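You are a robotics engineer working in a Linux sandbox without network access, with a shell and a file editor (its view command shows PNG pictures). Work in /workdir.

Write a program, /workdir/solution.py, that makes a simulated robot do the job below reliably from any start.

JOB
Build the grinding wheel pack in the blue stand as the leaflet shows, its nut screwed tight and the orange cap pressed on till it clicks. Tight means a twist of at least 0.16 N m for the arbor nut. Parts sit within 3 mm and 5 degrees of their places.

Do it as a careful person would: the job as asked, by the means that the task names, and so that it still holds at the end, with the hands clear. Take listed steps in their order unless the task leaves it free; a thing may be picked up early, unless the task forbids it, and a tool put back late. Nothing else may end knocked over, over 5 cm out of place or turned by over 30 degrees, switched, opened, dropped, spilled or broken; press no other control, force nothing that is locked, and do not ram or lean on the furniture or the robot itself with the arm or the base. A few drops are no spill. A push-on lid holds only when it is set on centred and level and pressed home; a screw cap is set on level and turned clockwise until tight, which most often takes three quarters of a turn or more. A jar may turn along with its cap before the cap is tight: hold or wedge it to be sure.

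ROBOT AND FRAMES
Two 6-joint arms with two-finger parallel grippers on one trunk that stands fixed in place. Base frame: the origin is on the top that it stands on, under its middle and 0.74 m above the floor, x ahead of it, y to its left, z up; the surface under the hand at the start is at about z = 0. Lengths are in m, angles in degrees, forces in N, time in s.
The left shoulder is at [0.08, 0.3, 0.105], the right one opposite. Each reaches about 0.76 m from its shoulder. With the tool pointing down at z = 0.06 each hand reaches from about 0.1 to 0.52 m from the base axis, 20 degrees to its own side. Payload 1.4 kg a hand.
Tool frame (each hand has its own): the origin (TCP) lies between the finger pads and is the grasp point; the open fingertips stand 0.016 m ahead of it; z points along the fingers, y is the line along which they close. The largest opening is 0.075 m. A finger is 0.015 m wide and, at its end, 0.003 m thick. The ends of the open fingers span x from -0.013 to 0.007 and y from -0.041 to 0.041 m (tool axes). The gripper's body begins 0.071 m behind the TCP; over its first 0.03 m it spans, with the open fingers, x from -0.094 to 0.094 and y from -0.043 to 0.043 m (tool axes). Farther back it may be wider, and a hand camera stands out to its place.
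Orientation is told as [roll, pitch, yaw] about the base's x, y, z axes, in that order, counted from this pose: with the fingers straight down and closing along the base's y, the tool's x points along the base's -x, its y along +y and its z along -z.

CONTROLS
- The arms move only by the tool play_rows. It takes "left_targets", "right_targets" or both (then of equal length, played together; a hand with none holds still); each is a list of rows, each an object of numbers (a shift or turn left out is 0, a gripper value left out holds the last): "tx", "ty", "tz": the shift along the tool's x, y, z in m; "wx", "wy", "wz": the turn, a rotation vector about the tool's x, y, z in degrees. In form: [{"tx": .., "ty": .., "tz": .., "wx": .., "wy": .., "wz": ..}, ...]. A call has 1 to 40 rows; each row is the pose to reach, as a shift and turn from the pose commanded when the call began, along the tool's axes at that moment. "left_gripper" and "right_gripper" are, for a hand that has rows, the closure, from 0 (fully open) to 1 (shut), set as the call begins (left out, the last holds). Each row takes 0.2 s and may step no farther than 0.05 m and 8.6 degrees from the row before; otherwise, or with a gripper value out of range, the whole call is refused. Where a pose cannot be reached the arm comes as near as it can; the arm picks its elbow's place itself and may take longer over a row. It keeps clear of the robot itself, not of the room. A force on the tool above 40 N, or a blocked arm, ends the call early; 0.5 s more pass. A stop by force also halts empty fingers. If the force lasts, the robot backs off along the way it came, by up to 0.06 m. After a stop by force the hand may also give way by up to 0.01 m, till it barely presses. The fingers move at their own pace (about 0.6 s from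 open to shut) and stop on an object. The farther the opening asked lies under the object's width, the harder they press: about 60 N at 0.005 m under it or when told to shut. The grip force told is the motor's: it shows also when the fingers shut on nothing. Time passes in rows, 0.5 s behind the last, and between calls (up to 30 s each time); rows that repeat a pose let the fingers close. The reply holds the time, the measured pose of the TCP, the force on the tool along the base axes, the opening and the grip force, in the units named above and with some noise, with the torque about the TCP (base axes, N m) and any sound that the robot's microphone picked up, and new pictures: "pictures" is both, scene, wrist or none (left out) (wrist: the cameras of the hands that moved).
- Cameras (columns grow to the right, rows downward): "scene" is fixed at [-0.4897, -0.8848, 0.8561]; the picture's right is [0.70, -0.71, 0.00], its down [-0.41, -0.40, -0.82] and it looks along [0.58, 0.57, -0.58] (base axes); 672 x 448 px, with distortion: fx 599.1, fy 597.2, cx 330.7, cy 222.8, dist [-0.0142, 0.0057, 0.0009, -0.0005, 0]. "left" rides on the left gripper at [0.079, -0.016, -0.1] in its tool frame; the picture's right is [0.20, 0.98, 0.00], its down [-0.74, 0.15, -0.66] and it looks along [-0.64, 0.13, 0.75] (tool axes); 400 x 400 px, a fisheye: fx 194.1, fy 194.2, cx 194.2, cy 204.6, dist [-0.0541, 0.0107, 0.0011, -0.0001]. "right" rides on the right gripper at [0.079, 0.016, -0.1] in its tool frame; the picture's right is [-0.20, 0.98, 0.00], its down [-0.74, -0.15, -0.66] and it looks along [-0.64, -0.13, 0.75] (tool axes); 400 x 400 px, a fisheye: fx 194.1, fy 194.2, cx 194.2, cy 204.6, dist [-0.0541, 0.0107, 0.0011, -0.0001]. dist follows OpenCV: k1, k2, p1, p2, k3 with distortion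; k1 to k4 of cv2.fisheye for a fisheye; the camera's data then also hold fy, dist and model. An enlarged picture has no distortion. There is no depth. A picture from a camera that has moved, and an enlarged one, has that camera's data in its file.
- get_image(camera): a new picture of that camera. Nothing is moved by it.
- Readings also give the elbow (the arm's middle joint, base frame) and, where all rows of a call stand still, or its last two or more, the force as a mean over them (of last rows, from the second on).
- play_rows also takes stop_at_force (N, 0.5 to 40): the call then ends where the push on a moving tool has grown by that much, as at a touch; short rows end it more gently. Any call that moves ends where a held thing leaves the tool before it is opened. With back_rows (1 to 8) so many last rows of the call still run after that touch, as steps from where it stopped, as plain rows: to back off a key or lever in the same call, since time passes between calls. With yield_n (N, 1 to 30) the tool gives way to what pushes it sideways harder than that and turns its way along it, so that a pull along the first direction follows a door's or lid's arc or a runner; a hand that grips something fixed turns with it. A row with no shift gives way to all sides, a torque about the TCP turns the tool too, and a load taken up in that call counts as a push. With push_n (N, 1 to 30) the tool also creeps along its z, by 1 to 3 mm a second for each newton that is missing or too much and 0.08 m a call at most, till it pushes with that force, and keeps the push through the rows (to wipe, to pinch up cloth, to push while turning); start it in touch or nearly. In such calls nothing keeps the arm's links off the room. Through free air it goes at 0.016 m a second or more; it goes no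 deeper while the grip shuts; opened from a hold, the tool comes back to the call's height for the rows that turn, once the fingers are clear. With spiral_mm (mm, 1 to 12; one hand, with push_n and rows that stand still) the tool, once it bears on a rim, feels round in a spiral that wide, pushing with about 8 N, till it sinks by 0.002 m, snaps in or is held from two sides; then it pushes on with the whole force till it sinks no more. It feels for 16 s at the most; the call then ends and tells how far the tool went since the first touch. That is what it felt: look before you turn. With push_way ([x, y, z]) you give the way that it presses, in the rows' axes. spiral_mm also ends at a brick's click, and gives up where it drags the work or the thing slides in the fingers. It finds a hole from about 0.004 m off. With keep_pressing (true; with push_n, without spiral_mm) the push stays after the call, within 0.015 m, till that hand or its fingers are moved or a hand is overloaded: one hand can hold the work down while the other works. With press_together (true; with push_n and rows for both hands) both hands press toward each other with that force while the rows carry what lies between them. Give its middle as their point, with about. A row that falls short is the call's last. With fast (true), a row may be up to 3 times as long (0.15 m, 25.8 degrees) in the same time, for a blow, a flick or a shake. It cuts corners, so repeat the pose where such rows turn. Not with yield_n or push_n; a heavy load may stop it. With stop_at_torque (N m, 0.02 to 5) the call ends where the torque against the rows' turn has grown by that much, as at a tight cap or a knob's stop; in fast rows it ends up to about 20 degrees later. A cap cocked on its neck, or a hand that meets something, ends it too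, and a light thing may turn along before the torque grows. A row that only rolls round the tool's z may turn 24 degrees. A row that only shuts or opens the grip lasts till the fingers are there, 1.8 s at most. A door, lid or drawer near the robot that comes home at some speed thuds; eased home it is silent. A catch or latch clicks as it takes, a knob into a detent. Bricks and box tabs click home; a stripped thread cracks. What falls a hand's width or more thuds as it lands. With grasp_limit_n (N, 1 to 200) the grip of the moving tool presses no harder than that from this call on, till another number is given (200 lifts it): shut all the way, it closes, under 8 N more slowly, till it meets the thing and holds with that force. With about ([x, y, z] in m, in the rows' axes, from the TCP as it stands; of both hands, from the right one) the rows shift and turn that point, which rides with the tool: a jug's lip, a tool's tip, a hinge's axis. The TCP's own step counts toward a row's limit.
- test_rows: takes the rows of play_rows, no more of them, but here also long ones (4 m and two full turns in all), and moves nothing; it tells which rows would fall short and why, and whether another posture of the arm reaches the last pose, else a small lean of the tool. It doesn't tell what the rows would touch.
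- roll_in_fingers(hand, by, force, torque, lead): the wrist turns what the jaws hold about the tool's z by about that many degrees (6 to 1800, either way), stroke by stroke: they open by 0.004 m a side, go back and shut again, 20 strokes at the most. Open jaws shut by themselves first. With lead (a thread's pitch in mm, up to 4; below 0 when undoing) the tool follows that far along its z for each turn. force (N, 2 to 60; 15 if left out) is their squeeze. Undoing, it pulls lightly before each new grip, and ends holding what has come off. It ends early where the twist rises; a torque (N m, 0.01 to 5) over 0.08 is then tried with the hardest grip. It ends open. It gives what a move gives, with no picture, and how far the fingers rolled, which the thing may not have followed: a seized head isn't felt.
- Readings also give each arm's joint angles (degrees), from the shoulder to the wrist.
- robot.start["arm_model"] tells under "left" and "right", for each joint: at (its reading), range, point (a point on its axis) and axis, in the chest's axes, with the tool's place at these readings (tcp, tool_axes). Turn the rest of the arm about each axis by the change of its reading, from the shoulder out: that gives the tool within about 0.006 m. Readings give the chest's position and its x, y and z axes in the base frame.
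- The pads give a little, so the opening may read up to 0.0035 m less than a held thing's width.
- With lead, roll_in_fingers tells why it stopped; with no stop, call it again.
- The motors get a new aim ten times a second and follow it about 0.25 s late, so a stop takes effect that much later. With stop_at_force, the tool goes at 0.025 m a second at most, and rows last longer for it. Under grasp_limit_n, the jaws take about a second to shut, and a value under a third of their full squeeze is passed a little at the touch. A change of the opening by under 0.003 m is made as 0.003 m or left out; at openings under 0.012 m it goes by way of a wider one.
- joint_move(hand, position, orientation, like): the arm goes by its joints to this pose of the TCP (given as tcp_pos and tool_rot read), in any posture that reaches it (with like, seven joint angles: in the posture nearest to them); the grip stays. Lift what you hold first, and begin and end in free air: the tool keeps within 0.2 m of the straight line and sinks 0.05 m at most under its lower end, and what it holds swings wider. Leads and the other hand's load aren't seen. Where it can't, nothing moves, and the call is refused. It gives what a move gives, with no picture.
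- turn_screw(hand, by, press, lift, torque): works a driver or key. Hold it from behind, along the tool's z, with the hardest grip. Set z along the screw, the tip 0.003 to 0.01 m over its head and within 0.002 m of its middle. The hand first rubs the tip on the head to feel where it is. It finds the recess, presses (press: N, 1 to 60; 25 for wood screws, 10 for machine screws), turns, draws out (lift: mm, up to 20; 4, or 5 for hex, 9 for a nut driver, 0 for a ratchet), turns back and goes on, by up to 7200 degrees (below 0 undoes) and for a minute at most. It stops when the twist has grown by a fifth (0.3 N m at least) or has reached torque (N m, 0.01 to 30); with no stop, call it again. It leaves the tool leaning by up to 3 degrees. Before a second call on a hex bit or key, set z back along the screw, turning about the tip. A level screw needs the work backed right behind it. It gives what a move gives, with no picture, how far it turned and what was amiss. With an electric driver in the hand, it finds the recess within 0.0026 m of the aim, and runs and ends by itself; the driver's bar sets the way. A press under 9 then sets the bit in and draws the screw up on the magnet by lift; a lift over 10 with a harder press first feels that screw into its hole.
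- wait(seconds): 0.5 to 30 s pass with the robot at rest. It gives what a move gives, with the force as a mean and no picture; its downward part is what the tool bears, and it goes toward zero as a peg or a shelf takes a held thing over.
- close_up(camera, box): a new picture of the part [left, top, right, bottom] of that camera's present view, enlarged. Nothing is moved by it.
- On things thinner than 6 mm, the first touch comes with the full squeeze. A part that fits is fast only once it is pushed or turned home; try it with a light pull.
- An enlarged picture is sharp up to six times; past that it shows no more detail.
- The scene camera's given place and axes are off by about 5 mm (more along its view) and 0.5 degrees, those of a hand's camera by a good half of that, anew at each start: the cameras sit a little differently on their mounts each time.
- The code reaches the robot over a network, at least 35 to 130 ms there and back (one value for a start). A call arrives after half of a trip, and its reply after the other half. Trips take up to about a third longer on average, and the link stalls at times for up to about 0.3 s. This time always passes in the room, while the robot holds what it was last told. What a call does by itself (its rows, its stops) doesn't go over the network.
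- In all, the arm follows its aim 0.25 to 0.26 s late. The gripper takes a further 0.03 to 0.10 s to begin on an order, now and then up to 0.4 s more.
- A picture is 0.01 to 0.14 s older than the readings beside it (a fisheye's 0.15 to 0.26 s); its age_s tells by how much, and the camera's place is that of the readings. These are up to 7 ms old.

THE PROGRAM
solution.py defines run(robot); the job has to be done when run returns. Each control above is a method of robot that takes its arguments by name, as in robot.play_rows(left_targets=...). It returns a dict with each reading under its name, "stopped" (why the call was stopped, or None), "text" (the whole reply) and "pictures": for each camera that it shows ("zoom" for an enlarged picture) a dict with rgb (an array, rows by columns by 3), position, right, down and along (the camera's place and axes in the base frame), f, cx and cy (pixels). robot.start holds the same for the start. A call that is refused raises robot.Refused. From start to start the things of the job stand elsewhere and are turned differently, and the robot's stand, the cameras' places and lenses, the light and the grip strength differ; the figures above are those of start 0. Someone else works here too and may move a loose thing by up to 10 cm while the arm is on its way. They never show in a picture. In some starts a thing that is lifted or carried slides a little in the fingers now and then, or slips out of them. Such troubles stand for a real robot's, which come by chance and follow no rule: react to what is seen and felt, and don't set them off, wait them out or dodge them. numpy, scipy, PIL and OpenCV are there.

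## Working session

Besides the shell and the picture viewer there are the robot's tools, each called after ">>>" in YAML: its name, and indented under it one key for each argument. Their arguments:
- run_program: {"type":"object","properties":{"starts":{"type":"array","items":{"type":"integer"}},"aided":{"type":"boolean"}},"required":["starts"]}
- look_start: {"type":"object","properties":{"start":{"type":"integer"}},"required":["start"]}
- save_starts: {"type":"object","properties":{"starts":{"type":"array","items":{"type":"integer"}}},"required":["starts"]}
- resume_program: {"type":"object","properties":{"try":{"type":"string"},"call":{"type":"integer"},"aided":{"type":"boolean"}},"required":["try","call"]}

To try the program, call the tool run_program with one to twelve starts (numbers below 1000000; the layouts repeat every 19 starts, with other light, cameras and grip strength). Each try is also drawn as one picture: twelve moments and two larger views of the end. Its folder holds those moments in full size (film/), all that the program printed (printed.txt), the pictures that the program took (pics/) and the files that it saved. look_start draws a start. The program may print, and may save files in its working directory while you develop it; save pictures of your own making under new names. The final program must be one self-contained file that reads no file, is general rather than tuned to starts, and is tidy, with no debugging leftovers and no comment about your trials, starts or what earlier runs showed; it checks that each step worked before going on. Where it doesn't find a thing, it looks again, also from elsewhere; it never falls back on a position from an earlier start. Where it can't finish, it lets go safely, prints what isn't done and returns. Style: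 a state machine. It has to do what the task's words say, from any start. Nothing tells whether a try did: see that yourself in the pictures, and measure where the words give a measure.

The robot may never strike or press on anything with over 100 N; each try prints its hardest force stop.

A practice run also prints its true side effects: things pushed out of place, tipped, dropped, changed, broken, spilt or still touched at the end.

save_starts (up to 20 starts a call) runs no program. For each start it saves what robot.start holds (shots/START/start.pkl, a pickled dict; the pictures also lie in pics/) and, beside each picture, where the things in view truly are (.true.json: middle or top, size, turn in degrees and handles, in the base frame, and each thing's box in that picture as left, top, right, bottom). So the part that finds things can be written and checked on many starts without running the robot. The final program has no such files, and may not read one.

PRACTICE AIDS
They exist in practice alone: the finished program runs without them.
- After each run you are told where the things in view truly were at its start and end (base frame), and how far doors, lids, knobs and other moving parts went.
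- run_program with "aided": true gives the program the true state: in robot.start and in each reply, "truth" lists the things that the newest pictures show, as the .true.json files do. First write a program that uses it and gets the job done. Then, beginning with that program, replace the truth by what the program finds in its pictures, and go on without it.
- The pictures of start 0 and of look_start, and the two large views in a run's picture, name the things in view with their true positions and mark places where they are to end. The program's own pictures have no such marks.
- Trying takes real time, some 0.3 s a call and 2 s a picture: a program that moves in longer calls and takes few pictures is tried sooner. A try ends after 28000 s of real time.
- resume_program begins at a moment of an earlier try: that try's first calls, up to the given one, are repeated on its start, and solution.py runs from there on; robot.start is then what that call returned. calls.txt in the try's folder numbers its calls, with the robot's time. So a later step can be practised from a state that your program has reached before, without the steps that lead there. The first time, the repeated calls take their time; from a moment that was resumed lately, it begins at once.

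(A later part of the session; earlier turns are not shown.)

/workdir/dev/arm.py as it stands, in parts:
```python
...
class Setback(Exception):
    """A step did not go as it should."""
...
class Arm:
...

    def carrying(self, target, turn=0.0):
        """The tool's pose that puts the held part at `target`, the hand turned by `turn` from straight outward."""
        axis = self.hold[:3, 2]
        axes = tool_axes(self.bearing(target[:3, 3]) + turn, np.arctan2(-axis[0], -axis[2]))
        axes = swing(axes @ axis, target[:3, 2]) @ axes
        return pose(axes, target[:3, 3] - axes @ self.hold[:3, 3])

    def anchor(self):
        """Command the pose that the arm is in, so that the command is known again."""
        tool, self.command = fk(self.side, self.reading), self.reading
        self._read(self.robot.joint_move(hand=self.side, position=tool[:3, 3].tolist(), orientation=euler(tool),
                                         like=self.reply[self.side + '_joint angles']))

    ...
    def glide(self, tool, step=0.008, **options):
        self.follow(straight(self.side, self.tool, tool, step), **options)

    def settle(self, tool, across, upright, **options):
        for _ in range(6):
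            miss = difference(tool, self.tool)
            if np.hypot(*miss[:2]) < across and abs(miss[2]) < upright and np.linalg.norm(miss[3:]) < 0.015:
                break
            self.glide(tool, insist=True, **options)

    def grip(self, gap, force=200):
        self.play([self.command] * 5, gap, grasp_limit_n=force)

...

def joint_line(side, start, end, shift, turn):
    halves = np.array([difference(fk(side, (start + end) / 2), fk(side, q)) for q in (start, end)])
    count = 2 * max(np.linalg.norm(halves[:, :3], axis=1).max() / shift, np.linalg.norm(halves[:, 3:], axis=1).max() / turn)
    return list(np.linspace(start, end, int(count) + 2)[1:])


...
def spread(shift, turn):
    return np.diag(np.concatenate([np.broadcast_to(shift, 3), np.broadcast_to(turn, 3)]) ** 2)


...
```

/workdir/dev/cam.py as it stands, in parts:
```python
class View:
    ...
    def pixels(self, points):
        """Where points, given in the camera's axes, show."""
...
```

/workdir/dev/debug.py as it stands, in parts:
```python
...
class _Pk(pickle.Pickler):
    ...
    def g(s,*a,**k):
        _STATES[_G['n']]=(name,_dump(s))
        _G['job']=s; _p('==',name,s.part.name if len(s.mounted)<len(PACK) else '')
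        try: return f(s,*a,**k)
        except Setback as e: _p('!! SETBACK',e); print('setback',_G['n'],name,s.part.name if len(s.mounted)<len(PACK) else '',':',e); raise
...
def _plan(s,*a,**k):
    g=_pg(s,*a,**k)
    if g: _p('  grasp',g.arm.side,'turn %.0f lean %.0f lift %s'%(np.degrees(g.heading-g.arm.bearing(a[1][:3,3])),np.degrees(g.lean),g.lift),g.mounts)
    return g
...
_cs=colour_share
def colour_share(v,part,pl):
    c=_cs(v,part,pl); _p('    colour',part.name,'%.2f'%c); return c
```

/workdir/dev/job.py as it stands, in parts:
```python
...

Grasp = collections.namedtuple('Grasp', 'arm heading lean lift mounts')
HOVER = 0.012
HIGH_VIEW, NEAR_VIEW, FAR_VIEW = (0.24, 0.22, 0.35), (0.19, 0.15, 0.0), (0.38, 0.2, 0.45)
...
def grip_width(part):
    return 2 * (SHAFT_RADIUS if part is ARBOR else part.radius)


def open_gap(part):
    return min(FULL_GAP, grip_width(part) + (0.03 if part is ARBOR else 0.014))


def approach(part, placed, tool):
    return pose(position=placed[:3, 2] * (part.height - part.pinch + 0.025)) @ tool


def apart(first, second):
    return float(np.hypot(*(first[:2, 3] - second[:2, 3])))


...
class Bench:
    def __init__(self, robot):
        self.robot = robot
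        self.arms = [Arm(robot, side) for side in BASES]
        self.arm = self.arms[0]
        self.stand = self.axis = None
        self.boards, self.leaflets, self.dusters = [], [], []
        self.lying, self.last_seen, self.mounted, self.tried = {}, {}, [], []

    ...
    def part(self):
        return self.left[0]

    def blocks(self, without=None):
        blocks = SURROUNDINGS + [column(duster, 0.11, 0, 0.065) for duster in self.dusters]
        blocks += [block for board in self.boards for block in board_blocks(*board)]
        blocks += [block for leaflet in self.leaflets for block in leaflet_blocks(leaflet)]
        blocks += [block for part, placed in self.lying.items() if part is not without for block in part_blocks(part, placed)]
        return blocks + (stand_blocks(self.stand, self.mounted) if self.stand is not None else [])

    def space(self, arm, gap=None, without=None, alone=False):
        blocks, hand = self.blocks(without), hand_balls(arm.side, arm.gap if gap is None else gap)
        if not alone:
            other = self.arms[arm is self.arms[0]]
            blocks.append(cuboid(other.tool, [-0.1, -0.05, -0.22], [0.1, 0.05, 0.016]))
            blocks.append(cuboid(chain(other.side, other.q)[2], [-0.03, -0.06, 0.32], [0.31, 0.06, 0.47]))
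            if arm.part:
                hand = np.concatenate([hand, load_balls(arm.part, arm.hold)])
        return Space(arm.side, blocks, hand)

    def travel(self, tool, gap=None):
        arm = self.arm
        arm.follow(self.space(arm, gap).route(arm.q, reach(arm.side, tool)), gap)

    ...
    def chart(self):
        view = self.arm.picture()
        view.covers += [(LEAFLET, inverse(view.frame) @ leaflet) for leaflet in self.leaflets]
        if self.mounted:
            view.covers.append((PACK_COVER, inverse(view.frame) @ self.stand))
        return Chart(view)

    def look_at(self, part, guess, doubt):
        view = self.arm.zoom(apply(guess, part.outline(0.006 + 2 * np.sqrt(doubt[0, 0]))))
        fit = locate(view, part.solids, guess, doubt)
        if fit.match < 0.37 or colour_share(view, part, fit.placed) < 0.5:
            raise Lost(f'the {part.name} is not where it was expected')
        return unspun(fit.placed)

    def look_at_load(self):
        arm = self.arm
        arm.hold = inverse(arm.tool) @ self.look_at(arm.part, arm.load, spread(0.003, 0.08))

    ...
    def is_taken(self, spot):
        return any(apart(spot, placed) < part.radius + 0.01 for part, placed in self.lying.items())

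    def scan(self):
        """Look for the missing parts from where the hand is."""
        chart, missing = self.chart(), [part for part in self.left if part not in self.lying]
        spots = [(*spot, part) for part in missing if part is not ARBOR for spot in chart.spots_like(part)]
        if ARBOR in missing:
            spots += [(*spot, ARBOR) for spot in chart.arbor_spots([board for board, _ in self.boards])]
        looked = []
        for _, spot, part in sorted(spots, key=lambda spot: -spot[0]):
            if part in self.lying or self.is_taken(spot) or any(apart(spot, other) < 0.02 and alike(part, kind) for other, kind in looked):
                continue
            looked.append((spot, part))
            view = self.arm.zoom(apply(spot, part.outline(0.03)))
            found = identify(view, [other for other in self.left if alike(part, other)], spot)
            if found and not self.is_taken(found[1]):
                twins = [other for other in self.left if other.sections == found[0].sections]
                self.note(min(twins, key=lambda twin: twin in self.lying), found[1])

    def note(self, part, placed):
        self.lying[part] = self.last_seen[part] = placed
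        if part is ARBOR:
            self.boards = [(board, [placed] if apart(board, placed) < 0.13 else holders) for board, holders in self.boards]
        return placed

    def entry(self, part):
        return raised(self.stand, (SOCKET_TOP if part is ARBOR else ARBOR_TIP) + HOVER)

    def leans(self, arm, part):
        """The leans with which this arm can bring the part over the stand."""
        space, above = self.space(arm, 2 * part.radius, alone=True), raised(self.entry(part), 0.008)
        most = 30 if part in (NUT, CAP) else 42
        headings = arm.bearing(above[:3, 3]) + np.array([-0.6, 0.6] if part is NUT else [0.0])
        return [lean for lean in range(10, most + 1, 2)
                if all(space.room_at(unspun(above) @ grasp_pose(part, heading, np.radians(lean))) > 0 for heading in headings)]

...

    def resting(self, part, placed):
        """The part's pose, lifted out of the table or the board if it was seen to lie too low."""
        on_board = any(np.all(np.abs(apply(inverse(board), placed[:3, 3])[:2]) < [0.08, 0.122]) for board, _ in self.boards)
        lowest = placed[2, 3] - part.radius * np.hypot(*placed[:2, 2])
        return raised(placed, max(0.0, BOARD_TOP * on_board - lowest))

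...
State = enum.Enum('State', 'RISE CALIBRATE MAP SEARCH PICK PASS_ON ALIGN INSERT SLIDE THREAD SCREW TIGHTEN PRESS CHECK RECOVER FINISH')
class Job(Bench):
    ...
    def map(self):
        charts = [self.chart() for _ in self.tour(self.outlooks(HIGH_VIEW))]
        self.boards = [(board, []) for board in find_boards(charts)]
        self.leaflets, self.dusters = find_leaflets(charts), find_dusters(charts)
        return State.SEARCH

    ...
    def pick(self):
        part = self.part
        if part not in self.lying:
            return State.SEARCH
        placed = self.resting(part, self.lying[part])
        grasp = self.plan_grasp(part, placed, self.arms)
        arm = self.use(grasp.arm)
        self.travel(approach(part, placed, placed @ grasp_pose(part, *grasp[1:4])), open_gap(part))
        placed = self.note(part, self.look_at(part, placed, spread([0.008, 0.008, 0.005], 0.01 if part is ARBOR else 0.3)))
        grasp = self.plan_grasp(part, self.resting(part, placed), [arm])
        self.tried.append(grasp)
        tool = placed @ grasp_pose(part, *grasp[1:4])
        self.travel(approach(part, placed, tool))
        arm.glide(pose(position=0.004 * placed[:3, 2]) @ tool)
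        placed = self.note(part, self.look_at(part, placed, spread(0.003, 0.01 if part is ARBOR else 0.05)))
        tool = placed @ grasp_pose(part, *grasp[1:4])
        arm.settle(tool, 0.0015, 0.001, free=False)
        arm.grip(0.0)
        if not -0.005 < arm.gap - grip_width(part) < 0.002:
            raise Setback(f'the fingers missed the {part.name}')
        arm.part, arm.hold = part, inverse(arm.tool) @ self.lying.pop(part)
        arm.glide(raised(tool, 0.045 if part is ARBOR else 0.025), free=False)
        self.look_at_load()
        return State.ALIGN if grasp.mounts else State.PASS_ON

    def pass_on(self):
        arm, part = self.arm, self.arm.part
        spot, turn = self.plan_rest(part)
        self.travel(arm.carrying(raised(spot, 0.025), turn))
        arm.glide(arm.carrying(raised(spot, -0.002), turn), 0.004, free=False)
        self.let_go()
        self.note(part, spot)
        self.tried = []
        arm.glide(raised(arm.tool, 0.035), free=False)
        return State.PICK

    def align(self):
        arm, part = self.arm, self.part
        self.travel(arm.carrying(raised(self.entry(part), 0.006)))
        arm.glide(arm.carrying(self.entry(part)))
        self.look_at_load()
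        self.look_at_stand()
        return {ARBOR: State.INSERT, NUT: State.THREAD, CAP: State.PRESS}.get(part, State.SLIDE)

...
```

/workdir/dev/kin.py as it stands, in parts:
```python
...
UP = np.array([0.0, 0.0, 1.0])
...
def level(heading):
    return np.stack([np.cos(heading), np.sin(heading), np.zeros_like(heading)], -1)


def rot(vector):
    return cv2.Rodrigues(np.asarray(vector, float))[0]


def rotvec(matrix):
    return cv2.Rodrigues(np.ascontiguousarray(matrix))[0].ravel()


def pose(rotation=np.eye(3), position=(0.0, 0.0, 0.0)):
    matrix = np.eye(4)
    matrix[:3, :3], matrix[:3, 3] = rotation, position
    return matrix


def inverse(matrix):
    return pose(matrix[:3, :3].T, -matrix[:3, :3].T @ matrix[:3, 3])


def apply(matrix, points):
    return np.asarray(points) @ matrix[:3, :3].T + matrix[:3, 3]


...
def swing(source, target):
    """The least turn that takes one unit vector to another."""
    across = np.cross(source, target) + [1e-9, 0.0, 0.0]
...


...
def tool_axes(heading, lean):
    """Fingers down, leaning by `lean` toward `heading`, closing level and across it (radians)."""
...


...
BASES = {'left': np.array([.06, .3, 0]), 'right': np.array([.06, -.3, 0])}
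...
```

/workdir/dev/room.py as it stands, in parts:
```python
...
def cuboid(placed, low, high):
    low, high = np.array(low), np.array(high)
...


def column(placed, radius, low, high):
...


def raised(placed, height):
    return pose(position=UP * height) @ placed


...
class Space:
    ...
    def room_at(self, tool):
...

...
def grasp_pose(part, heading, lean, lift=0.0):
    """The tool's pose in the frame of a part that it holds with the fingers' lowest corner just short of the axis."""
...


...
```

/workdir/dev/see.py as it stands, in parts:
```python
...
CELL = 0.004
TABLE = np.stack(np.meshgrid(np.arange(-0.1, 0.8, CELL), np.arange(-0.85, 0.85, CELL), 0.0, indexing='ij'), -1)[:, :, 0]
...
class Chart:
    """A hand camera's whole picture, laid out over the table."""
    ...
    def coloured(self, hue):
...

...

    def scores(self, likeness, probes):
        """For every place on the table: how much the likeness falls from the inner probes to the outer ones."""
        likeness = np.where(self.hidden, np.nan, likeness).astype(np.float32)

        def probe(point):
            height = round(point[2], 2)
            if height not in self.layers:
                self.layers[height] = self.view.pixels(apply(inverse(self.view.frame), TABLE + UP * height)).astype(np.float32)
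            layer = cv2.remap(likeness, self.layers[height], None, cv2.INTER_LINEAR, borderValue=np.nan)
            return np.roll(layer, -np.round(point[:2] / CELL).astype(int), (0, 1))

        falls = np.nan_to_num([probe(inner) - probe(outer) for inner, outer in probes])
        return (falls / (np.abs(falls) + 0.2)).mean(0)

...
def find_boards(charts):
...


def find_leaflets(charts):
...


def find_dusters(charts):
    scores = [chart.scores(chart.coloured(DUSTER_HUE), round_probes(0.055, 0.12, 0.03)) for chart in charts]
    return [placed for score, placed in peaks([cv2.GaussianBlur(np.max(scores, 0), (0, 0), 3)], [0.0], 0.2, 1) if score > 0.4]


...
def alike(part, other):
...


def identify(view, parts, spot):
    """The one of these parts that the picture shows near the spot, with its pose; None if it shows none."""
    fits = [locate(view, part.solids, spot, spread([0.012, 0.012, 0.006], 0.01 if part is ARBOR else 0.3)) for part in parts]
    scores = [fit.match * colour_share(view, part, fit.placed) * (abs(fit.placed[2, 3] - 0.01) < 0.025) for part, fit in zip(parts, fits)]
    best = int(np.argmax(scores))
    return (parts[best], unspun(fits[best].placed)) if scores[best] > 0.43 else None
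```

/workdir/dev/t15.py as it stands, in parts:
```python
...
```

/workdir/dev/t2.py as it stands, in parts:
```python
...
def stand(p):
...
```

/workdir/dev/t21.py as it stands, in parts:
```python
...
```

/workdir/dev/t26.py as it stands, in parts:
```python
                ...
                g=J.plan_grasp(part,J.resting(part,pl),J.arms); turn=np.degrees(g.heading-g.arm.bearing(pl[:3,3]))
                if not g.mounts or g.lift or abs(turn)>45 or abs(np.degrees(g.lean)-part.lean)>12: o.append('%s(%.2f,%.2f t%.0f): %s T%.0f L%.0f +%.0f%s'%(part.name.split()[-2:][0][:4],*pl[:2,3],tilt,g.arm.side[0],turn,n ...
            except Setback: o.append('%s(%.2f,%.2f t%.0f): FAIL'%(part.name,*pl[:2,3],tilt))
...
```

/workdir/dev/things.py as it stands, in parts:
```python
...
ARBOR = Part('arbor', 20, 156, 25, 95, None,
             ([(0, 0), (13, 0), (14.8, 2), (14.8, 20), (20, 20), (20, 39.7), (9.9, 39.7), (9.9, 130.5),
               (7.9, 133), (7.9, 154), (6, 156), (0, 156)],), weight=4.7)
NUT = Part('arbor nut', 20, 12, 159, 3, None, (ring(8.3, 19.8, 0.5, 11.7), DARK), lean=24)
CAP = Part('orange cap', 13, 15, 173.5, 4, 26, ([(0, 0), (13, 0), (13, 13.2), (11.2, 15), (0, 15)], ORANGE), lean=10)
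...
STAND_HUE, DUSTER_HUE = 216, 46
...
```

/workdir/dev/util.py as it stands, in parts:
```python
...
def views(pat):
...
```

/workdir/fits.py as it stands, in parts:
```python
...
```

```bash
cd /workdir/dev && cat > edit.py <<'EOF'
def sub(f,old,new,n=1):
    s=open(f).read(); assert s.count(old)>=1,(f,old[:60]); assert n!=1 or s.count(old)==1,('many',f,old[:60]); open(f,'w').write(s.replace(old,new))
def between(f,a,b,new):
    s=open(f).read(); i=s.index(a); j=s.index(b,i) if b else len(s); open(f,'w').write(s[:i]+new+s[j:])
EOF
python - <<'EOF'
from edit import *
between('see.py','def find_dusters','def colour_share','''def find_duster(charts):
    """Blocks over the broad patches that all charts show in the duster's colour."""
    seen = np.fmin.reduce([chart.layer(chart.coloured(DUSTER_HUE), 0.02) for chart in charts])
    patch = cv2.morphologyEx((seen > 0.25).astype(np.uint8), cv2.MORPH_OPEN, np.ones((11, 11)))
    strips = [TABLE[row:row + 6][patch[row:row + 6] > 0] for row in range(0, len(TABLE), 6)]
    return [cuboid(np.eye(4), cells.min(0), cells.max(0) + UP * 0.06) for cells in strips if len(cells)]


''')
between('see.py','    def scores(self','        falls =','''    def layer(self, likeness, height):
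        """The likeness as it shows at this height over every place on the table; nan where that is hidden."""
        height = round(height, 2)
        if height not in self.layers:
            self.layers[height] = self.view.pixels(apply(inverse(self.view.frame), TABLE + UP * height)).astype(np.float32)
        likeness = np.where(self.hidden, np.nan, likeness).astype(np.float32)
        return cv2.remap(likeness, self.layers[height], None, cv2.INTER_LINEAR, borderValue=np.nan)

    def scores(self, likeness, probes):
        """For every place on the table: how much the likeness falls from the inner probes to the outer ones."""
        def probe(point):
            return np.roll(self.layer(likeness, point[2]), -np.round(point[:2] / CELL).astype(int), (0, 1))

''')
sub('see.py','> 0.43 else None','> least else None'); sub('see.py','def identify(view, parts, spot):','def identify(view, parts, spot, least):')
sub('job.py',"self.boards, self.leaflets, self.dusters = [], [], []","self.boards, self.leaflets, self.duster = [], [], []")
sub('job.py',"SURROUNDINGS + [column(duster, 0.11, 0, 0.065) for duster in self.dusters]","SURROUNDINGS + self.duster")
sub('job.py',"self.leaflets, self.dusters = find_leaflets(charts), find_dusters(charts)","self.leaflets, self.duster = find_leaflets(charts), find_duster(charts)")
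sub('job.py',"""            if part in self.lying or self.is_taken(spot) or any(""","""            off_duster = min((gap_to(block, spot[:3, 3]) for block in self.duster), default=1.0)
            if part in self.lying or not off_duster or self.is_taken(spot) or any(""")
sub('job.py',"if alike(part, other)], spot)","if alike(part, other)], spot, 0.45 if off_duster > 0.05 else 0.55)")
sub('room.py',"def raised(","""def gap_to(block, point):
    return float(np.linalg.norm(np.maximum(np.abs(apply(inverse(block.placed), point)) - block.half, 0)))


def raised(""")
sub('job.py',"Grasp = collections.namedtuple('Grasp', 'arm heading lean lift mounts')\n","")
between('job.py','def approach(','def apart','''class Grasp(collections.namedtuple('Grasp', 'arm part heading lean lift share')):
    """A way to take a part; the hand follows its tilt by `share`."""

    def tool(self, placed, above=0.0):
        middle = apply(placed, UP * self.part.height / 2)
        base = pose(rot(self.share * rotvec(placed[:3, :3])), middle) @ pose(position=UP * (above - self.part.height / 2))
        return base @ grasp_pose(self.part, self.heading, self.lean, self.lift)

    def approach(self, placed):
        return self.tool(placed, self.part.height - self.part.pinch + 0.025)


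def tilt(placed):
    return float(np.arccos(np.clip(placed[2, 2], -1, 1)))


''')
between('job.py','    def leans(self','    def resting','''    def can_mount(self, space, part, hold, spare):
        """Whether a hand that holds the part like this can bring it over the stand."""
        lean = np.degrees(np.arctan2(-hold[0, 2], -hold[2, 2]))
        above = raised(self.entry(part), 0.006 + spare)
        return (abs(lean - 26) < 21 - 1000 * spare and (lean < 35 - 1000 * spare or part not in (NUT, CAP))
                and all(space.room_at(carrying(space.side, hold, above, turn)) > 0 for turn in ((-0.6, 0.6) if part is NUT else (0.0,))))

    def leans(self, arm, part):
        space = self.space(arm, grip_width(part), alone=True)
        return [lean for lean in range(10, 43, 2) if self.can_mount(space, part, inverse(grasp_pose(part, 0.0, np.radians(lean))), 0.004)]

    def plan_grasp(self, part, placed, arms):
        options = []
        lifts = np.arange(0, min(part.height - part.pinch - 0.0035, 0.01), 0.002)
        shares = (1, 0.5, 0) if tilt(placed) > 0.1 else (1,)
        for arm in arms:
            space, mounting = self.space(arm, open_gap(part), part, alone=True), self.leans(arm, part)
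            for turn in range(-120, 121, 10):
                heading = arm.bearing(placed[:3, 3]) + np.radians(turn)
                base = 0.25 * abs(turn) + 40 * np.linalg.norm(placed[:3, 3] - BASES[arm.side])
                base += 25 * sum(other.arm is arm and abs(other.heading - heading) < 0.4 for other in self.tried)
                for lean, lift, share in itertools.product({*range(-42, 61, 6), *mounting[:1]}, lifts, shares):
                    cost = base + abs(lean - part.lean) + 5000 * lift + 60 * (lean not in mounting) + 250 * (1 - share) * tilt(placed)
                    options.append((cost, space, Grasp(arm, part, heading, np.radians(lean), lift, share)))
        least, best = np.inf, None
        for cost, space, grasp in sorted(options, key=lambda option: option[0]):
            if cost >= least:
                break
            tool = grasp.tool(placed)
            room = space.room_at(tool)
            if room > -0.006 and space.room_at(grasp.approach(placed)) > 0.005:
                aside = min(space.room_at(pose(position=0.004 * placed[:3, :3] @ way) @ tool) for way in level(np.arange(4) * np.pi / 2))
                cost += min(80, 15000 * max(0.0, 0.0005 - aside)) + 30000 * max(0.0, -0.001 - room)
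                if cost < least:
                    least, best = cost, grasp
        if best is None:
            raise Setback(f'no hand can get at the {part.name}')
        return best

''')
between('arm.py','    def carrying(self','    def anchor','''    def carrying(self, target, turn=0.0):
        return carrying(self.side, self.hold, target, turn)

''')
sub('arm.py','def joint_line(','''def carrying(side, hold, target, turn):
    """The tool's pose that puts a held part at `target`, the hand turned by `turn` from straight outward."""
    axis, bearing = hold[:3, 2], np.arctan2(*(target[:3, 3] - BASES[side])[1::-1])
    axes = tool_axes(bearing + turn, np.arctan2(-axis[0], -axis[2]))
    axes = swing(axes @ axis, target[:3, 2]) @ axes
    return pose(axes, target[:3, 3] - axes @ hold[:3, 3])


def joint_line(''')
between('job.py',"        self.travel(approach(part, placed, placed @","        arm.grip(0.0)",'''        self.tried.append(grasp)
        self.travel(grasp.approach(placed), open_gap(part))
        self.tried.pop()
        placed = self.note(part, self.look_at(part, placed, spread([0.008, 0.008, 0.005], 0.01 if part is ARBOR else 0.3)))
        grasp = self.plan_grasp(part, self.resting(part, placed), [arm])
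        self.tried.append(grasp)
        self.travel(grasp.approach(placed))
        arm.glide(grasp.tool(placed, 0.004))
        placed = self.note(part, self.look_at(part, placed, spread(0.003, 0.01 if part is ARBOR else 0.05)))
        arm.settle(grasp.tool(placed), 0.0015, 0.001, free=False)
''')
between('job.py',"        arm.part, arm.hold = part, inverse(arm.tool)","    def pass_on",'''        arm.part, arm.hold = part, inverse(arm.tool) @ self.lying.pop(part)
        arm.glide(grasp.tool(placed, 0.045 if part is ARBOR else 0.025), free=False)
        self.look_at_load(0.08 if grasp.share == 1 else 0.3)
        return State.ALIGN

''')
sub('job.py',"""    def look_at_load(self):""","""    def look_at_load(self, turn=0.08):"""); sub('job.py',"spread(0.003, 0.08))","spread(0.003, turn))")
sub('job.py',"""        arm, part = self.arm, self.part
        self.travel(arm.carrying(raised(self.entry(part), 0.006)))""","""        arm, part = self.arm, self.part
        if not self.can_mount(self.space(arm, alone=True), part, arm.hold, 0.0):
            return State.PASS_ON
        self.travel(arm.carrying(raised(self.entry(part), 0.006)))""")
sub('job.py',"""        if arm.part:
            view.covers.append((arm.part.solids, inverse(view.frame) @ arm.load))
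""","""        view.covers.append((self.part.solids, inverse(view.frame) @ (arm.load if arm.part else raised(self.stand, self.part.seat))))
""")
sub('debug.py',"g.lift),g.mounts)","g.lift),g.share)")
sub('t26.py',"if not g.mounts or","mounts=round(np.degrees(g.lean)) in J.leans(g.arm,part)\n                if not mounts or g.share<1 or"); sub('t26.py',"'' if g.mounts else ' PASS'","(' s%s'%g.share if g.share<1 else '')+('' if mounts else ' PASS')")
EOF
python t26.py 0 3 6 9 11; cat > t29.py <<'EOF'
from util import *
ims=[]
for s,V,T in views('020*'):
    C=[Chart(v) for v in V if v.tag in('sweep0','sweep1','sweep2','sweep3')]
    B=find_duster(C); print(s,T['duster'][0]['centre'][:2],len(B),np.min([b.placed[:2,3]-b.half[:2] for b in B],0),np.max([b.placed[:2,3]+b.half[:2] for b in B],0),len(find_boards(C)))
EOF
python t29.py; ./build.sh debug.py
```

```text
11 [0.286, 0.342] 7 [0.24 0.26] [0.39 0.44] 2
12 [0.286, 0.542] 8 [0.21 0.47] [0.36 0.65] 2
16 [0.286, 0.342] 7 [0.2  0.27] [0.34 0.45] 2
18 [0.286, 0.642] 8 [0.2  0.57] [0.36 0.76] 2
4 [0.286, 0.342] 7 [0.21 0.27] [0.35 0.45] 2
5 [0.286, 0.642] 8 [0.23 0.56] [0.4  0.76] 2
6 [0.236, 0.392] 8 [0.16 0.32] [0.31 0.5 ] 2
7 [0.286, 0.542] 8 [0.23 0.46] [0.39 0.64] 2
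9 [0.286, 0.442] 7 [0.22 0.37] [0.37 0.55] 2Traceback (most recent call last):
  File "/workdir/dev/t26.py", line 29, in <module>
    g=J.plan_grasp(part,J.resting(part,pl),J.arms); turn=np.degrees(g.heading-g.arm.bearing(pl[:3,3]))
  File "job.py", line 178, in plan_grasp
    shares = (1, 0.5, 0) if tilt(placed) > 0.1 else (1,)
                            ~~~~^^^^^^^^
TypeError: 'numpy.float64' object is not callable
```

```bash
cd /workdir/dev && sed -i 's/ tilt=np/ tl=np/; s/,tilt,/,tl,/; s/,tilt))/,tl))/' t26.py && python t26.py 0 3 6 9 11
```

```text
0 red(0.23,-0.25 t27): l T30 L30 +2 1s
3 cup(0.17,0.34 t0): l T40 L0 +0 PASS 1s
6 blue(0.16,-0.28 t17): l T-60 L54 +0 PASS; bras(0.06,0.14 t0): l T-50 L30 +0 1s
9 arbo(0.26,0.03 t18): l T0 L28 +0 s0.5; oran(0.40,-0.20 t29): r T-20 L24 +0 1s
11 red(0.18,-0.37 t0): r T-80 L36 +0; arbo(0.56,0.13 t0): l T0 L24 +0 PASS; oran(0.13,-0.24 t0): l T-50 L30 +0 PASS 1s
```

>>> run_program:
  starts: [15,6,11,3]
  aided: true

```text
start 15: the program ran to its end; ended at 989 s after 488 calls; force stops 0; side effects: none; picture: runs/022_start15/film.png
truly, at the start (base frame, m): arbor stand middle [0.297, 0.033, 0.023], turned -88.0 degrees; grinding arbor middle [0.363, -0.295, 0.087], turned -90.0 degrees; red spacer middle [0.458, -0.275, 0.005], turned -28.0 degrees; gold flat wheel middle [0.289, 0.206, 0.013], turned -168.0 degrees; blue spacer middle [0.282, -0.185, 0.016], turned -101.0 degrees; green bevel wheel middle [0.354, 0.338, 0.014], turned -92.0 degrees; red spacer middle [0.227, -0.415, 0.005], turned -70.0 degrees; purple cup wheel middle [0.232, 0.361, 0.017], turned -21.0 degrees; yellow spacer middle [0.254, -0.088, 0.019], turned 14.0 degrees; brass washer middle [0.357, 0.454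, 0.004], turned 174.0 degrees; arbor nut middle [0.527, 0.308, 0.006], turned 37.0 degrees; thread cap middle [0.087, -0.138, 0.008], turned -150.0 degrees; wheel board middle [0.309, 0.254, 0.007], turned -92.0 degrees; spacer board middle [0.32, -0.21, 0.015], turned -90.0 degrees; duster middle [0.286, 0.542, 0.023], its own corners [[0.331, 0.58, 0.001], [0.387, 0.484, 0.002], [0.283, 0.556, 0.058], [0.262, 0.645, 0.001]], 23% lying open; leaflet middle [0.574, 0.04, 0.133], turned -90.0 degrees
truly, at the end (base frame, m): arbor stand middle [0.297, 0.033, 0.023], turned -88.0 degrees; grinding arbor middle [0.297, 0.033, 0.103], turned 175.0 degrees; gold flat wheel middle [0.297, 0.033, 0.08], turned 9.0 degrees; green bevel wheel middle [0.297, 0.033, 0.106], turned 68.0 degrees; purple cup wheel middle [0.297, 0.033, 0.131], turned 107.0 degrees; yellow spacer middle [0.297, 0.033, 0.139], turned -126.0 degrees; brass washer middle [0.297, 0.033, 0.154], turned -117.0 degrees; arbor nut middle [0.297, 0.033, 0.165], turned -46.0 degrees; thread cap middle [0.297, 0.033, 0.181], turned -146.0 degrees; duster middle [0.286, 0.542, 0.023], its own corners [[0.331, 0.58, 0.001], [0.387, 0.484, 0.002], [0.283, 0.556, 0.058], [0.262, 0.645, 0.001]], 23% lying open; wheel board middle [0.309, 0.254, 0.007], turned -92.0 degrees; spacer board middle [0.32, -0.21, 0.015], turned -90.0 degrees
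setback 160 pick blue spacer : the blue spacer is not where it was expected
setback 283 pick brass washer : the brass washer is not where it was expected
calls 488 cpu 48

start 6: the program ran to its end; ended at 340 s after 180 calls; force stops 0; side effects: none; picture: runs/022_start6/film.png
truly, at the start (base frame, m): arbor stand middle [0.248, -0.101, 0.023], turned -90.0 degrees; grinding arbor middle [0.298, -0.463, 0.087], turned -89.0 degrees; red spacer middle [0.297, -0.521, 0.009], turned 14.0 degrees; gold flat wheel middle [0.332, 0.037, 0.013], turned -23.0 degrees; blue spacer middle [0.153, -0.285, 0.012], turned -67.0 degrees; green bevel wheel middle [0.309, 0.213, 0.014], turned -92.0 degrees; red spacer middle [0.355, -0.38, 0.009], turned -105.0 degrees; purple cup wheel middle [0.477, 0.153, 0.009], turned 69.0 degrees; yellow spacer middle [0.413, -0.451, 0.011], turned -77.0 degrees; brass washer middle [0.062, 0.143, 0.004], turned -52.0 degrees; arbor nut middle [0.185, 0.221, 0.014], turned -113.0 degrees; thread cap middle [0.261, -0.218, 0.008], turned 5.0 degrees; spacer board middle [0.255, -0.378, 0.015], turned -89.0 degrees; leaflet middle [0.519, -0.116, 0.133], turned -92.0 degrees; duster middle [0.236, 0.392, 0.023], its own corners [[0.281, 0.43, 0.001], [0.337, 0.334, 0.002], [0.233, 0.406, 0.058], [0.212, 0.495, 0.001]], 23% lying open; wheel board middle [0.264, 0.129, 0.007], turned -92.0 degrees
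truly, at the end (base frame, m): arbor stand middle [0.248, -0.101, 0.023], turned -90.0 degrees; grinding arbor middle [0.248, -0.101, 0.103], turned -8.0 degrees; gold flat wheel middle [0.248, -0.101, 0.08], turned -44.0 degrees; blue spacer middle [0.153, -0.285, 0.012], turned -67.0 degrees; green bevel wheel middle [0.309, 0.213, 0.014], turned -92.0 degrees; red spacer middle [0.355, -0.38, 0.009], turned -105.0 degrees; purple cup wheel middle [0.477, 0.153, 0.009], turned 69.0 degrees; yellow spacer middle [0.413, -0.451, 0.011], turned -77.0 degrees; brass washer middle [0.062, 0.143, 0.004], turned -52.0 degrees; arbor nut middle [0.185, 0.22, 0.014], turned -113.0 degrees; thread cap middle [0.261, -0.218, 0.008], turned 5.0 degrees; duster middle [0.236, 0.392, 0.023], its own corners [[0.281, 0.43, 0.001], [0.337, 0.334, 0.002], [0.233, 0.406, 0.058], [0.212, 0.495, 0.001]], 23% lying open; spacer board middle [0.255, -0.378, 0.015], turned -89.0 degrees; wheel board middle [0.264, 0.129, 0.007], turned -92.0 degrees
setback 171 pick blue spacer : there is no free way
setback 173 pick blue spacer : there is no free way
setback 175 pick blue spacer : there is no free way
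setback 179 pick blue spacer : a pose was out of reach
Not done: blue spacer, green bevel wheel, second red spacer, purple cup wheel, yellow spacer, brass washer, arbor nut, orange cap
calls 180 cpu 40

start 11: the program ran to its end; ended at 1037 s after 497 calls; force stops 0; side effects: none; picture: runs/022_start11/film.png
truly, at the start (base frame, m): arbor stand middle [0.293, -0.179, 0.023], turned -90.0 degrees; grinding arbor middle [0.354, -0.494, 0.087], turned -94.0 degrees; red spacer middle [0.177, -0.373, 0.005], turned 158.0 degrees; gold flat wheel middle [0.373, -0.042, 0.013], turned 7.0 degrees; blue spacer middle [0.165, -0.439, 0.008], turned -37.0 degrees; green bevel wheel middle [0.363, 0.155, 0.014], turned -90.0 degrees; red spacer middle [0.288, -0.648, 0.005], turned 27.0 degrees; purple cup wheel middle [0.111, -0.097, 0.009], turned 176.0 degrees; yellow spacer middle [0.391, -0.295, 0.019], turned -69.0 degrees; brass washer middle [0.094, 0.098, 0.004], turned -94.0 degrees; arbor nut middle [0.563, 0.131, 0.006], turned -109.0 degrees; duster middle [0.286, 0.342, 0.023], its own corners [[0.331, 0.38, 0.001], [0.387, 0.284, 0.002], [0.283, 0.356, 0.058], [0.262, 0.445, 0.001]], 23% lying open; spacer board middle [0.317, -0.406, 0.015], turned -94.0 degrees; leaflet middle [0.573, -0.162, 0.133], turned -87.0 degrees; wheel board middle [0.32, 0.07, 0.007], turned -90.0 degrees
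truly, at the end (base frame, m): arbor stand middle [0.293, -0.18, 0.023], turned -89.0 degrees; grinding arbor middle [0.293, -0.18, 0.103], turned 146.0 degrees; gold flat wheel middle [0.293, -0.18, 0.08], turned -164.0 degrees; green bevel wheel middle [0.293, -0.18, 0.106], turned 87.0 degrees; brass washer middle [0.293, -0.18, 0.154], turned 65.0 degrees; arbor nut middle [0.293, -0.18, 0.165], turned 35.0 degrees; thread cap middle [0.126, -0.24, 0.008], turned -60.0 degrees; duster middle [0.286, 0.342, 0.023], its own corners [[0.331, 0.38, 0.001], [0.387, 0.284, 0.002], [0.283, 0.356, 0.058], [0.262, 0.445, 0.001]], 23% lying open; spacer board middle [0.317, -0.406, 0.015], turned -94.0 degrees; wheel board middle [0.32, 0.07, 0.007], turned -90.0 degrees
setback 209 pick second red spacer : a pose was out of reach
setback 238 pick purple cup wheel : a pose was out of reach
setback 284 pick brass washer : the brass washer is not where it was expected
setback 472 pick orange cap : there is no free way
setback 477 pick orange cap : a pose was out of reach
setback 486 pick orange cap : a pose was out of reach
setback 496 pick orange cap : a pose was out of reach
Not done: orange cap
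calls 497 cpu 51

start 3: the program ran to its end; ended at 925 s after 452 calls; force stops 0; side effects: none; picture: runs/022_start3/film.png
truly, at the start (base frame, m): arbor stand middle [0.266, 0.132, 0.023], turned -90.0 degrees; grinding arbor middle [0.363, -0.195, 0.087], turned -90.0 degrees; red spacer middle [0.241, -0.14, 0.013], turned 16.0 degrees; gold flat wheel middle [0.254, 0.256, 0.013], turned 78.0 degrees; blue spacer middle [0.404, 0.06, 0.008], turned -7.0 degrees; green bevel wheel middle [0.363, 0.455, 0.014], turned -90.0 degrees; red spacer middle [0.415, -0.121, 0.01], turned 169.0 degrees; purple cup wheel middle [0.171, 0.345, 0.009], turned -14.0 degrees; yellow spacer middle [0.454, -0.186, 0.011], turned 42.0 degrees; brass washer middle [0.4, 0.379, 0.012], turned -17.0 degrees; arbor nut middle [0.457, 0.463, 0.006], turned 55.0 degrees; thread cap middle [0.071, -0.126, 0.008], turned 157.0 degrees; wheel board middle [0.32, 0.37, 0.007], turned -90.0 degrees; spacer board middle [0.32, -0.11, 0.015], turned -90.0 degrees; leaflet middle [0.578, 0.103, 0.133], turned -96.0 degrees; duster middle [0.286, 0.642, 0.023], its own corners [[0.331, 0.68, 0.001], [0.387, 0.584, 0.002], [0.283, 0.656, 0.058], [0.262, 0.745, 0.001]], 23% lying open
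truly, at the end (base frame, m): arbor stand middle [0.266, 0.132, 0.023], turned -90.0 degrees; grinding arbor middle [0.265, 0.132, 0.103], turned 136.0 degrees; gold flat wheel middle [0.265, 0.132, 0.08], turned -151.0 degrees; green bevel wheel middle [0.265, 0.132, 0.106], turned 21.0 degrees; purple cup wheel middle [0.265, 0.132, 0.131], turned 121.0 degrees; yellow spacer middle [0.265, 0.132, 0.139], turned -92.0 degrees; brass washer middle [0.265, 0.132, 0.154], turned 109.0 degrees; arbor nut middle [0.265, 0.132, 0.165], turned -131.0 degrees; thread cap middle [0.265, 0.132, 0.181], turned -133.0 degrees; wheel board middle [0.32, 0.37, 0.007], turned -90.0 degrees; duster middle [0.286, 0.642, 0.023], its own corners [[0.331, 0.68, 0.001], [0.387, 0.584, 0.002], [0.283, 0.656, 0.058], [0.262, 0.745, 0.001]], 23% lying open; spacer board middle [0.32, -0.11, 0.015], turned -90.0 degrees
calls 452 cpu 46
```

```bash
cd /workdir && cat > sb.sh <<'EOF'
#!/bin/sh
# setbacks with context
for d in runs/$1; do echo "### $d"; grep -v "    move\|   note" $d/log.txt | grep -B${2:-3} "!! SETBACK" | cut -c1-${3:-210}; done
EOF
chmod +x sb.sh; ./sb.sh '022*' 3 240; for s in 15 11 3; do grep "twist\|heard" runs/022_start$s/log.txt | awk '{print $1,$5,$7,$9,$13,$21,$23}' | tr '\n' ';' | tail -c 420; echo; done
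```

```text
### runs/022_start11
[207 362s] == pick second red spacer
[207 362s]   grasp right turn -80 lean 30 lift 0.0 1
[208 369s]    TEXT play_rows ["right hand out of reach, approached as far as the arm can: row 32 (row 32: the arm would meet the robot's body; short by 0.004 m and 1.0 degrees)"]
[209 370s] !! SETBACK a pose was out of reach
--
[236 419s]   fit#112 purple cup wheel m 0.69 at [124.2 -96.6   1.3] tilt 0.5 moved [ 0.4 -0.3 -0.3 -0.3  0.1  0. ] | vs truth [13.3  0.3  0.8] tilt 0
[236 419s]     colour purple cup wheel 0.88
[237 420s]    TEXT play_rows ["right hand out of reach, approached as far as the arm can: row 2 (row 2: the arm would meet the robot's body; short by 0.003 m and 1.0 degrees)"]
[238 420s] !! SETBACK a pose was out of reach
--
[282 491s] == pick brass washer
[282 491s]   grasp right turn 10 lean 30 lift 0.0 1
[284 496s]   fit#127 brass washer m 0.03 at [123.8  81.2  -0.9] tilt 9.7 moved [  9.5 -15.7  -5.4   4.9  -1.1  -2.4] | vs truth [16.4 42.7 -1. ] tilt 0
[284 496s] !! SETBACK the brass washer is not where it was expected
--
[472 981s]   fit#148 arbor nut m 0.64 at [ 303.8 -184.2  159.4] tilt 0.4 moved [ 0.  -0.   0.3 -0.3 -0.5 -0. ] | vs truth [10.8 -5.2  0.4] tilt 0
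[472 981s] == pick orange cap
[472 981s]   grasp right turn -40 lean -24 lift 0.0 1
[472 981s] !! SETBACK there is no free way
--
[474 985s] == pick orange cap
[474 985s]   grasp left turn -50 lean 30 lift 0.0 1
[476 996s]    TEXT play_rows ["left hand out of reach, approached as far as the arm can: row 27 (row 27: the arm would meet the robot's body; short by 0.006 m and 1.0 degrees)"]
[477 997s] !! SETBACK a pose was out of reach
--
[484 1008s]   fit#150 orange cap m 0.73 at [ 135.8 -246.9    3.8] tilt 0.5 moved [-1.2  0.3 -0.6  0.8 -0.2 -0.4] | vs truth [ 9.8 -6.9  3.3] tilt 0
[484 1008s]     colour orange cap 0.95
[485 1009s]    TEXT play_rows ["left hand out of reach, approached as far as the arm can: row 2 (row 2: the arm would meet the robot's body; short by 0.004 m and 1.0 degrees)"]
[486 1010s] !! SETBACK a pose was out of reach
--
[494 1030s]     colour orange cap 0.97
[495 1032s]    TEXT play_rows ["right hand out of reach, approached as far as the arm can: row 6 (row 6: the arm would meet the robot's body; short by 0.005 m and 2.0 degrees)", 'the right forearm leant on something, up to 40 N', 'hardest p
[496 1032s]    TEXT joint_move ['the right forearm leant on something, up to 39 N', 'hardest press of base, trunk or arm so far: 39 N']
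[496 1032s] !! SETBACK a pose was out of reach
### runs/022_start15
[157 268s] == pick blue spacer
[157 268s]   grasp right turn 0 lean 30 lift 0.0 1
[160 278s]   fit#97 blue spacer m 0.05 at [ 297.9 -189.5   18.3] tilt 5.6 moved [15.1 -2.5 10.1 -5.5  0.9 -5.5] | vs truth [-77.1 -14.8   9.7] tilt 0
[160 278s] !! SETBACK the blue spacer is not where it was expected
--
[278 492s]     colour brass washer 0.84
[281 496s]     grip (0.0,) gap 35.9 54.4
[283 498s]   fit#136 brass washer m 0.23 at [373.2 452.8  24.6] tilt 5.3 moved [ 0.4 -0.3 -1.4 -5.6 -1.  -0.9] | vs truth [16.1 -0.8 -1.4] tilt 0
[283 498s] !! SETBACK the brass washer is not where it was expected
### runs/022_start3
### runs/022_start6
[171 308s]   fit#100 gold flat wheel m 0.89 at [244.9 -99.1  75.5] tilt 0.6 moved [ 0.5 -0.1 -0.   0.  -0.1 -0. ] | vs truth [-3.   1.8  0.5] tilt 0
[171 308s] == pick blue spacer
[171 308s]   grasp left turn -60 lean 54 lift 0.0 1
[171 308s] !! SETBACK there is no free way
--
[172 312s]     grip (np.float64(0.046),) gap 45.8 0.1
[173 313s] == pick blue spacer
[173 313s]   grasp left turn -60 lean 54 lift 0.0 1
[173 313s] !! SETBACK there is no free way
--
[174 317s]     grip (np.float64(0.046),) gap 45.8 0.1
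[175 318s] == pick blue spacer
[175 318s]   grasp left turn -60 lean 54 lift 0.0 1
[175 318s] !! SETBACK there is no free way
--
[177 324s] == pick blue spacer
[177 324s]   grasp left turn 120 lean -30 lift 0.0 1
[178 331s]    TEXT play_rows ['left hand out of reach, approached as far as the arm can: row 19 (row 19: the arm would meet the other arm; short by 0.006 m and 2.0 degrees)']
[179 332s] !! SETBACK a pose was out of reach
 t0;[408 10 0.10 162.0 0.033, 0.103] t0;[413 10 0.13 161.3 0.033, 0.103] t0;[418 10 0.14 161.5 0.033, 0.103] t0;[423 10 0.10 159.9 0.033, 0.103] t0;[428 10 0.14 160.0 0.033, 0.103] t0;[433 10 0.12 160.6 0.033, 0.103] t0;[438 10 0.20 160.1 0.033, 0.103] t0;[443 10 0.27 159.4 0.033, 0.103] t0;[447 0.0 0.11 161.4 0.033, 0.103] t0;[452 27 0.31 151.1 0.033, 0.103] t0;[458 31 0.34 147.0 0.033, 0.103] t0;[482 ['heard:     ;
, 0.103] t0;[417 10 0.12 163.4 -0.178, 0.103] t0;[422 10 0.12 163.2 -0.179, 0.103] t0;[427 10 0.11 161.6 -0.178, 0.103] t0;[432 10 0.10 161.4 -0.178, 0.103] t0;[437 10 0.11 161.3 -0.178, 0.103] t0;[442 10 0.10 160.9 -0.178, 0.103] t0;[447 10 0.23 159.8 -0.178, 0.103] t0;[452 10 0.18 160.4 -0.179, 0.103] t0;[456 0.0 0.12 159.9 -0.179, 0.103] t0;[461 27 0.29 153.0 -0.179, 0.103] t0;[467 31 0.36 151.9 -0.179, 0.103] t0;
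 t0;[375 10 0.14 163.1 0.133, 0.103] t0;[380 10 0.17 162.6 0.133, 0.103] t0;[385 10 0.12 162.2 0.133, 0.103] t0;[390 10 0.17 161.8 0.132, 0.103] t0;[395 10 0.14 161.1 0.133, 0.103] t0;[400 10 0.14 161.0 0.133, 0.103] t0;[405 10 0.14 160.9 0.133, 0.103] t0;[410 10 0.29 159.6 0.133, 0.103] t0;[415 10 0.25 160.3 0.133, 0.103] t0;[419 0.0 0.10 160.8 0.133, 0.103] t0;[424 27 0.30 155.1 0.132, 0.103] t0;[446 ['heard:     ;
```

```bash
cd /workdir && for s in 15 11 3; do grep "twist" runs/022_start$s/log.txt | tail -6 | cut -c1-150; echo; done; grep -A2 "^\[495" runs/022_start11/log.txt | head -2| cut -c1-500; grep "^\[49[0-4]" runs/022_start11/log.txt | cut -c1-160; python fits.py '022_start15' 133-140
```

```text
[433 877s]   twist push 10 Tz 0.12 z 160.6 r nut [0.298, 0.033, 0.165] y-165.0 t0 | arbor [0.298, 0.033, 0.103] y-36.0 t0 rel 231.0
[438 891s]   twist push 10 Tz 0.20 z 160.1 r nut [0.297, 0.033, 0.165] y105.0 t0 | arbor [0.297, 0.033, 0.103] y-48.0 t0 rel 153.0
[443 904s]   twist push 10 Tz 0.27 z 159.4 r nut [0.298, 0.033, 0.165] y16.0 t0 | arbor [0.298, 0.033, 0.103] y-136.0 t0 rel 152.0
[447 914s]   twist push 0.0 Tz 0.11 z 161.4 r nut [0.298, 0.033, 0.165] y16.0 t0 | arbor [0.298, 0.033, 0.103] y-136.0 t0 rel 152.0
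[452 924s]   twist push 27 Tz 0.31 z 151.1 r nut [0.297, 0.033, 0.165] y-15.0 t0 | arbor [0.297, 0.033, 0.103] y-157.0 t0 rel 142.0
[458 937s]   twist push 31 Tz 0.34 z 147.0 r nut [0.297, 0.033, 0.165] y-45.0 t0 | arbor [0.297, 0.033, 0.103] y177.0 t0 rel 138.0

[442 912s]   twist push 10 Tz 0.10 z 160.9 r nut [0.293, -0.178, 0.165] y-71.0 t0 | arbor [0.293, -0.178, 0.103] y-35.0 t0 rel 324.0
[447 928s]   twist push 10 Tz 0.23 z 159.8 r nut [0.293, -0.178, 0.165] y-176.0 t0 | arbor [0.293, -0.179, 0.103] y-77.0 t0 rel 261.0
[452 943s]   twist push 10 Tz 0.18 z 160.4 r nut [0.293, -0.179, 0.165] y77.0 t0 | arbor [0.293, -0.179, 0.103] y177.0 t0 rel 260.0
[456 953s]   twist push 0.0 Tz 0.12 z 159.9 r nut [0.293, -0.179, 0.165] y77.0 t0 | arbor [0.293, -0.179, 0.103] y177.0 t0 rel 260.0
[461 963s]   twist push 27 Tz 0.29 z 153.0 r nut [0.293, -0.179, 0.165] y55.0 t0 | arbor [0.293, -0.179, 0.103] y161.0 t0 rel 254.0
[467 975s]   twist push 31 Tz 0.36 z 151.9 r nut [0.293, -0.179, 0.165] y27.0 t0 | arbor [0.293, -0.179, 0.103] y138.0 t0 rel 249.0

[400 814s]   twist push 10 Tz 0.14 z 161.0 r nut [0.265, 0.133, 0.166] y-131.0 t0 | arbor [0.265, 0.133, 0.103] y-44.0 t0 rel 273.0
[405 829s]   twist push 10 Tz 0.14 z 160.9 r nut [0.266, 0.133, 0.165] y119.0 t0 | arbor [0.266, 0.133, 0.103] y-44.0 t0 rel 163.0
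[410 845s]   twist push 10 Tz 0.29 z 159.6 r nut [0.266, 0.133, 0.165] y11.0 t0 | arbor [0.265, 0.133, 0.103] y-91.0 t0 rel 102.0
[415 860s]   twist push 10 Tz 0.25 z 160.3 r nut [0.266, 0.133, 0.165] y-99.0 t0 | arbor [0.266, 0.133, 0.103] y161.0 t0 rel 100.0
[419 870s]   twist push 0.0 Tz 0.10 z 160.8 r nut [0.265, 0.133, 0.165] y-99.0 t0 | arbor [0.265, 0.133, 0.103] y160.0 t0 rel 101.0
[424 880s]   twist push 27 Tz 0.30 z 155.1 r nut [0.265, 0.132, 0.165] y-130.0 t0 | arbor [0.265, 0.132, 0.103] y137.0 t0 rel 93.0

[495 1032s]    TEXT play_rows ["right hand out of reach, approached as far as the arm can: row 6 (row 6: the arm would meet the robot's body; short by 0.005 m and 2.0 degrees)", 'the right forearm leant on something, up to 40 N', 'hardest press of base, trunk or arm so far: 39 N']
[496 1032s]    TEXT joint_move ['the right forearm leant on something, up to 39 N', 'hardest press of base, trunk or arm so far: 39 N']
[490 1024s]     move r 14 miss [ 1.  -0.5  0.4 -0.2 -0.3  0.1] lead [ 0.4  0.8  1.  -1.3 -1.3  0.6] F [ 1.2 -1.5  2.7] T [-0.06, 0.1, 0.06] z 55.9
[491 1024s]   fit#151 orange cap m 0.86 at [ 135.3 -240.2    3.6] tilt 8.6 moved [-0.5  6.6 -0.1 -2.2 -8.8 -1. ] | vs truth [8.2 0.1 3.1] tilt 0
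[491 1024s]     colour orange cap 0.99
[491 1024s]   note orange cap [ 135.3 -240.2    3.6]
[491 1024s]   grasp right turn -40 lean -30 lift 0.0 1
[492 1028s]    TEXT play_rows ['the right forearm leant on something, up to 9 N']
[492 1028s]     move r 3 miss [ 3.6 -1.1 -0.8  0.8 -0.9 -2.1] lead [ 2.5 -0.3  0.1 -0.6  1.1  0.8] F [ 3.7 -7.7 -0.5] T [0.1, 0.12, 0.07] z 54.0
[493 1030s]    TEXT play_rows ['the right forearm leant on something, up to 19 N']
[493 1030s]     move r 4 miss [32.6  9.1  2.2  3.1 -8.7 -1.4] lead [ 2.1  3.8  3.3  3.   1.1 -0.9] F [ 0.5 -5.  10.1] T [0.15, -0.2, -0.09] z 25.3
[494 1030s]   fit#152 orange cap m 0.62 at [ 132.1 -241.4    5.5] tilt 6.4 moved [-3.1 -1.1  1.8 -3.5  5.4 -0.9] | vs truth [ 5.8 -0.6  4.9] tilt 0
[494 1030s]     colour orange cap 0.97
[494 1030s]   note orange cap [ 132.1 -241.4    5.5]
/workdir/runs/022_start15 157
```

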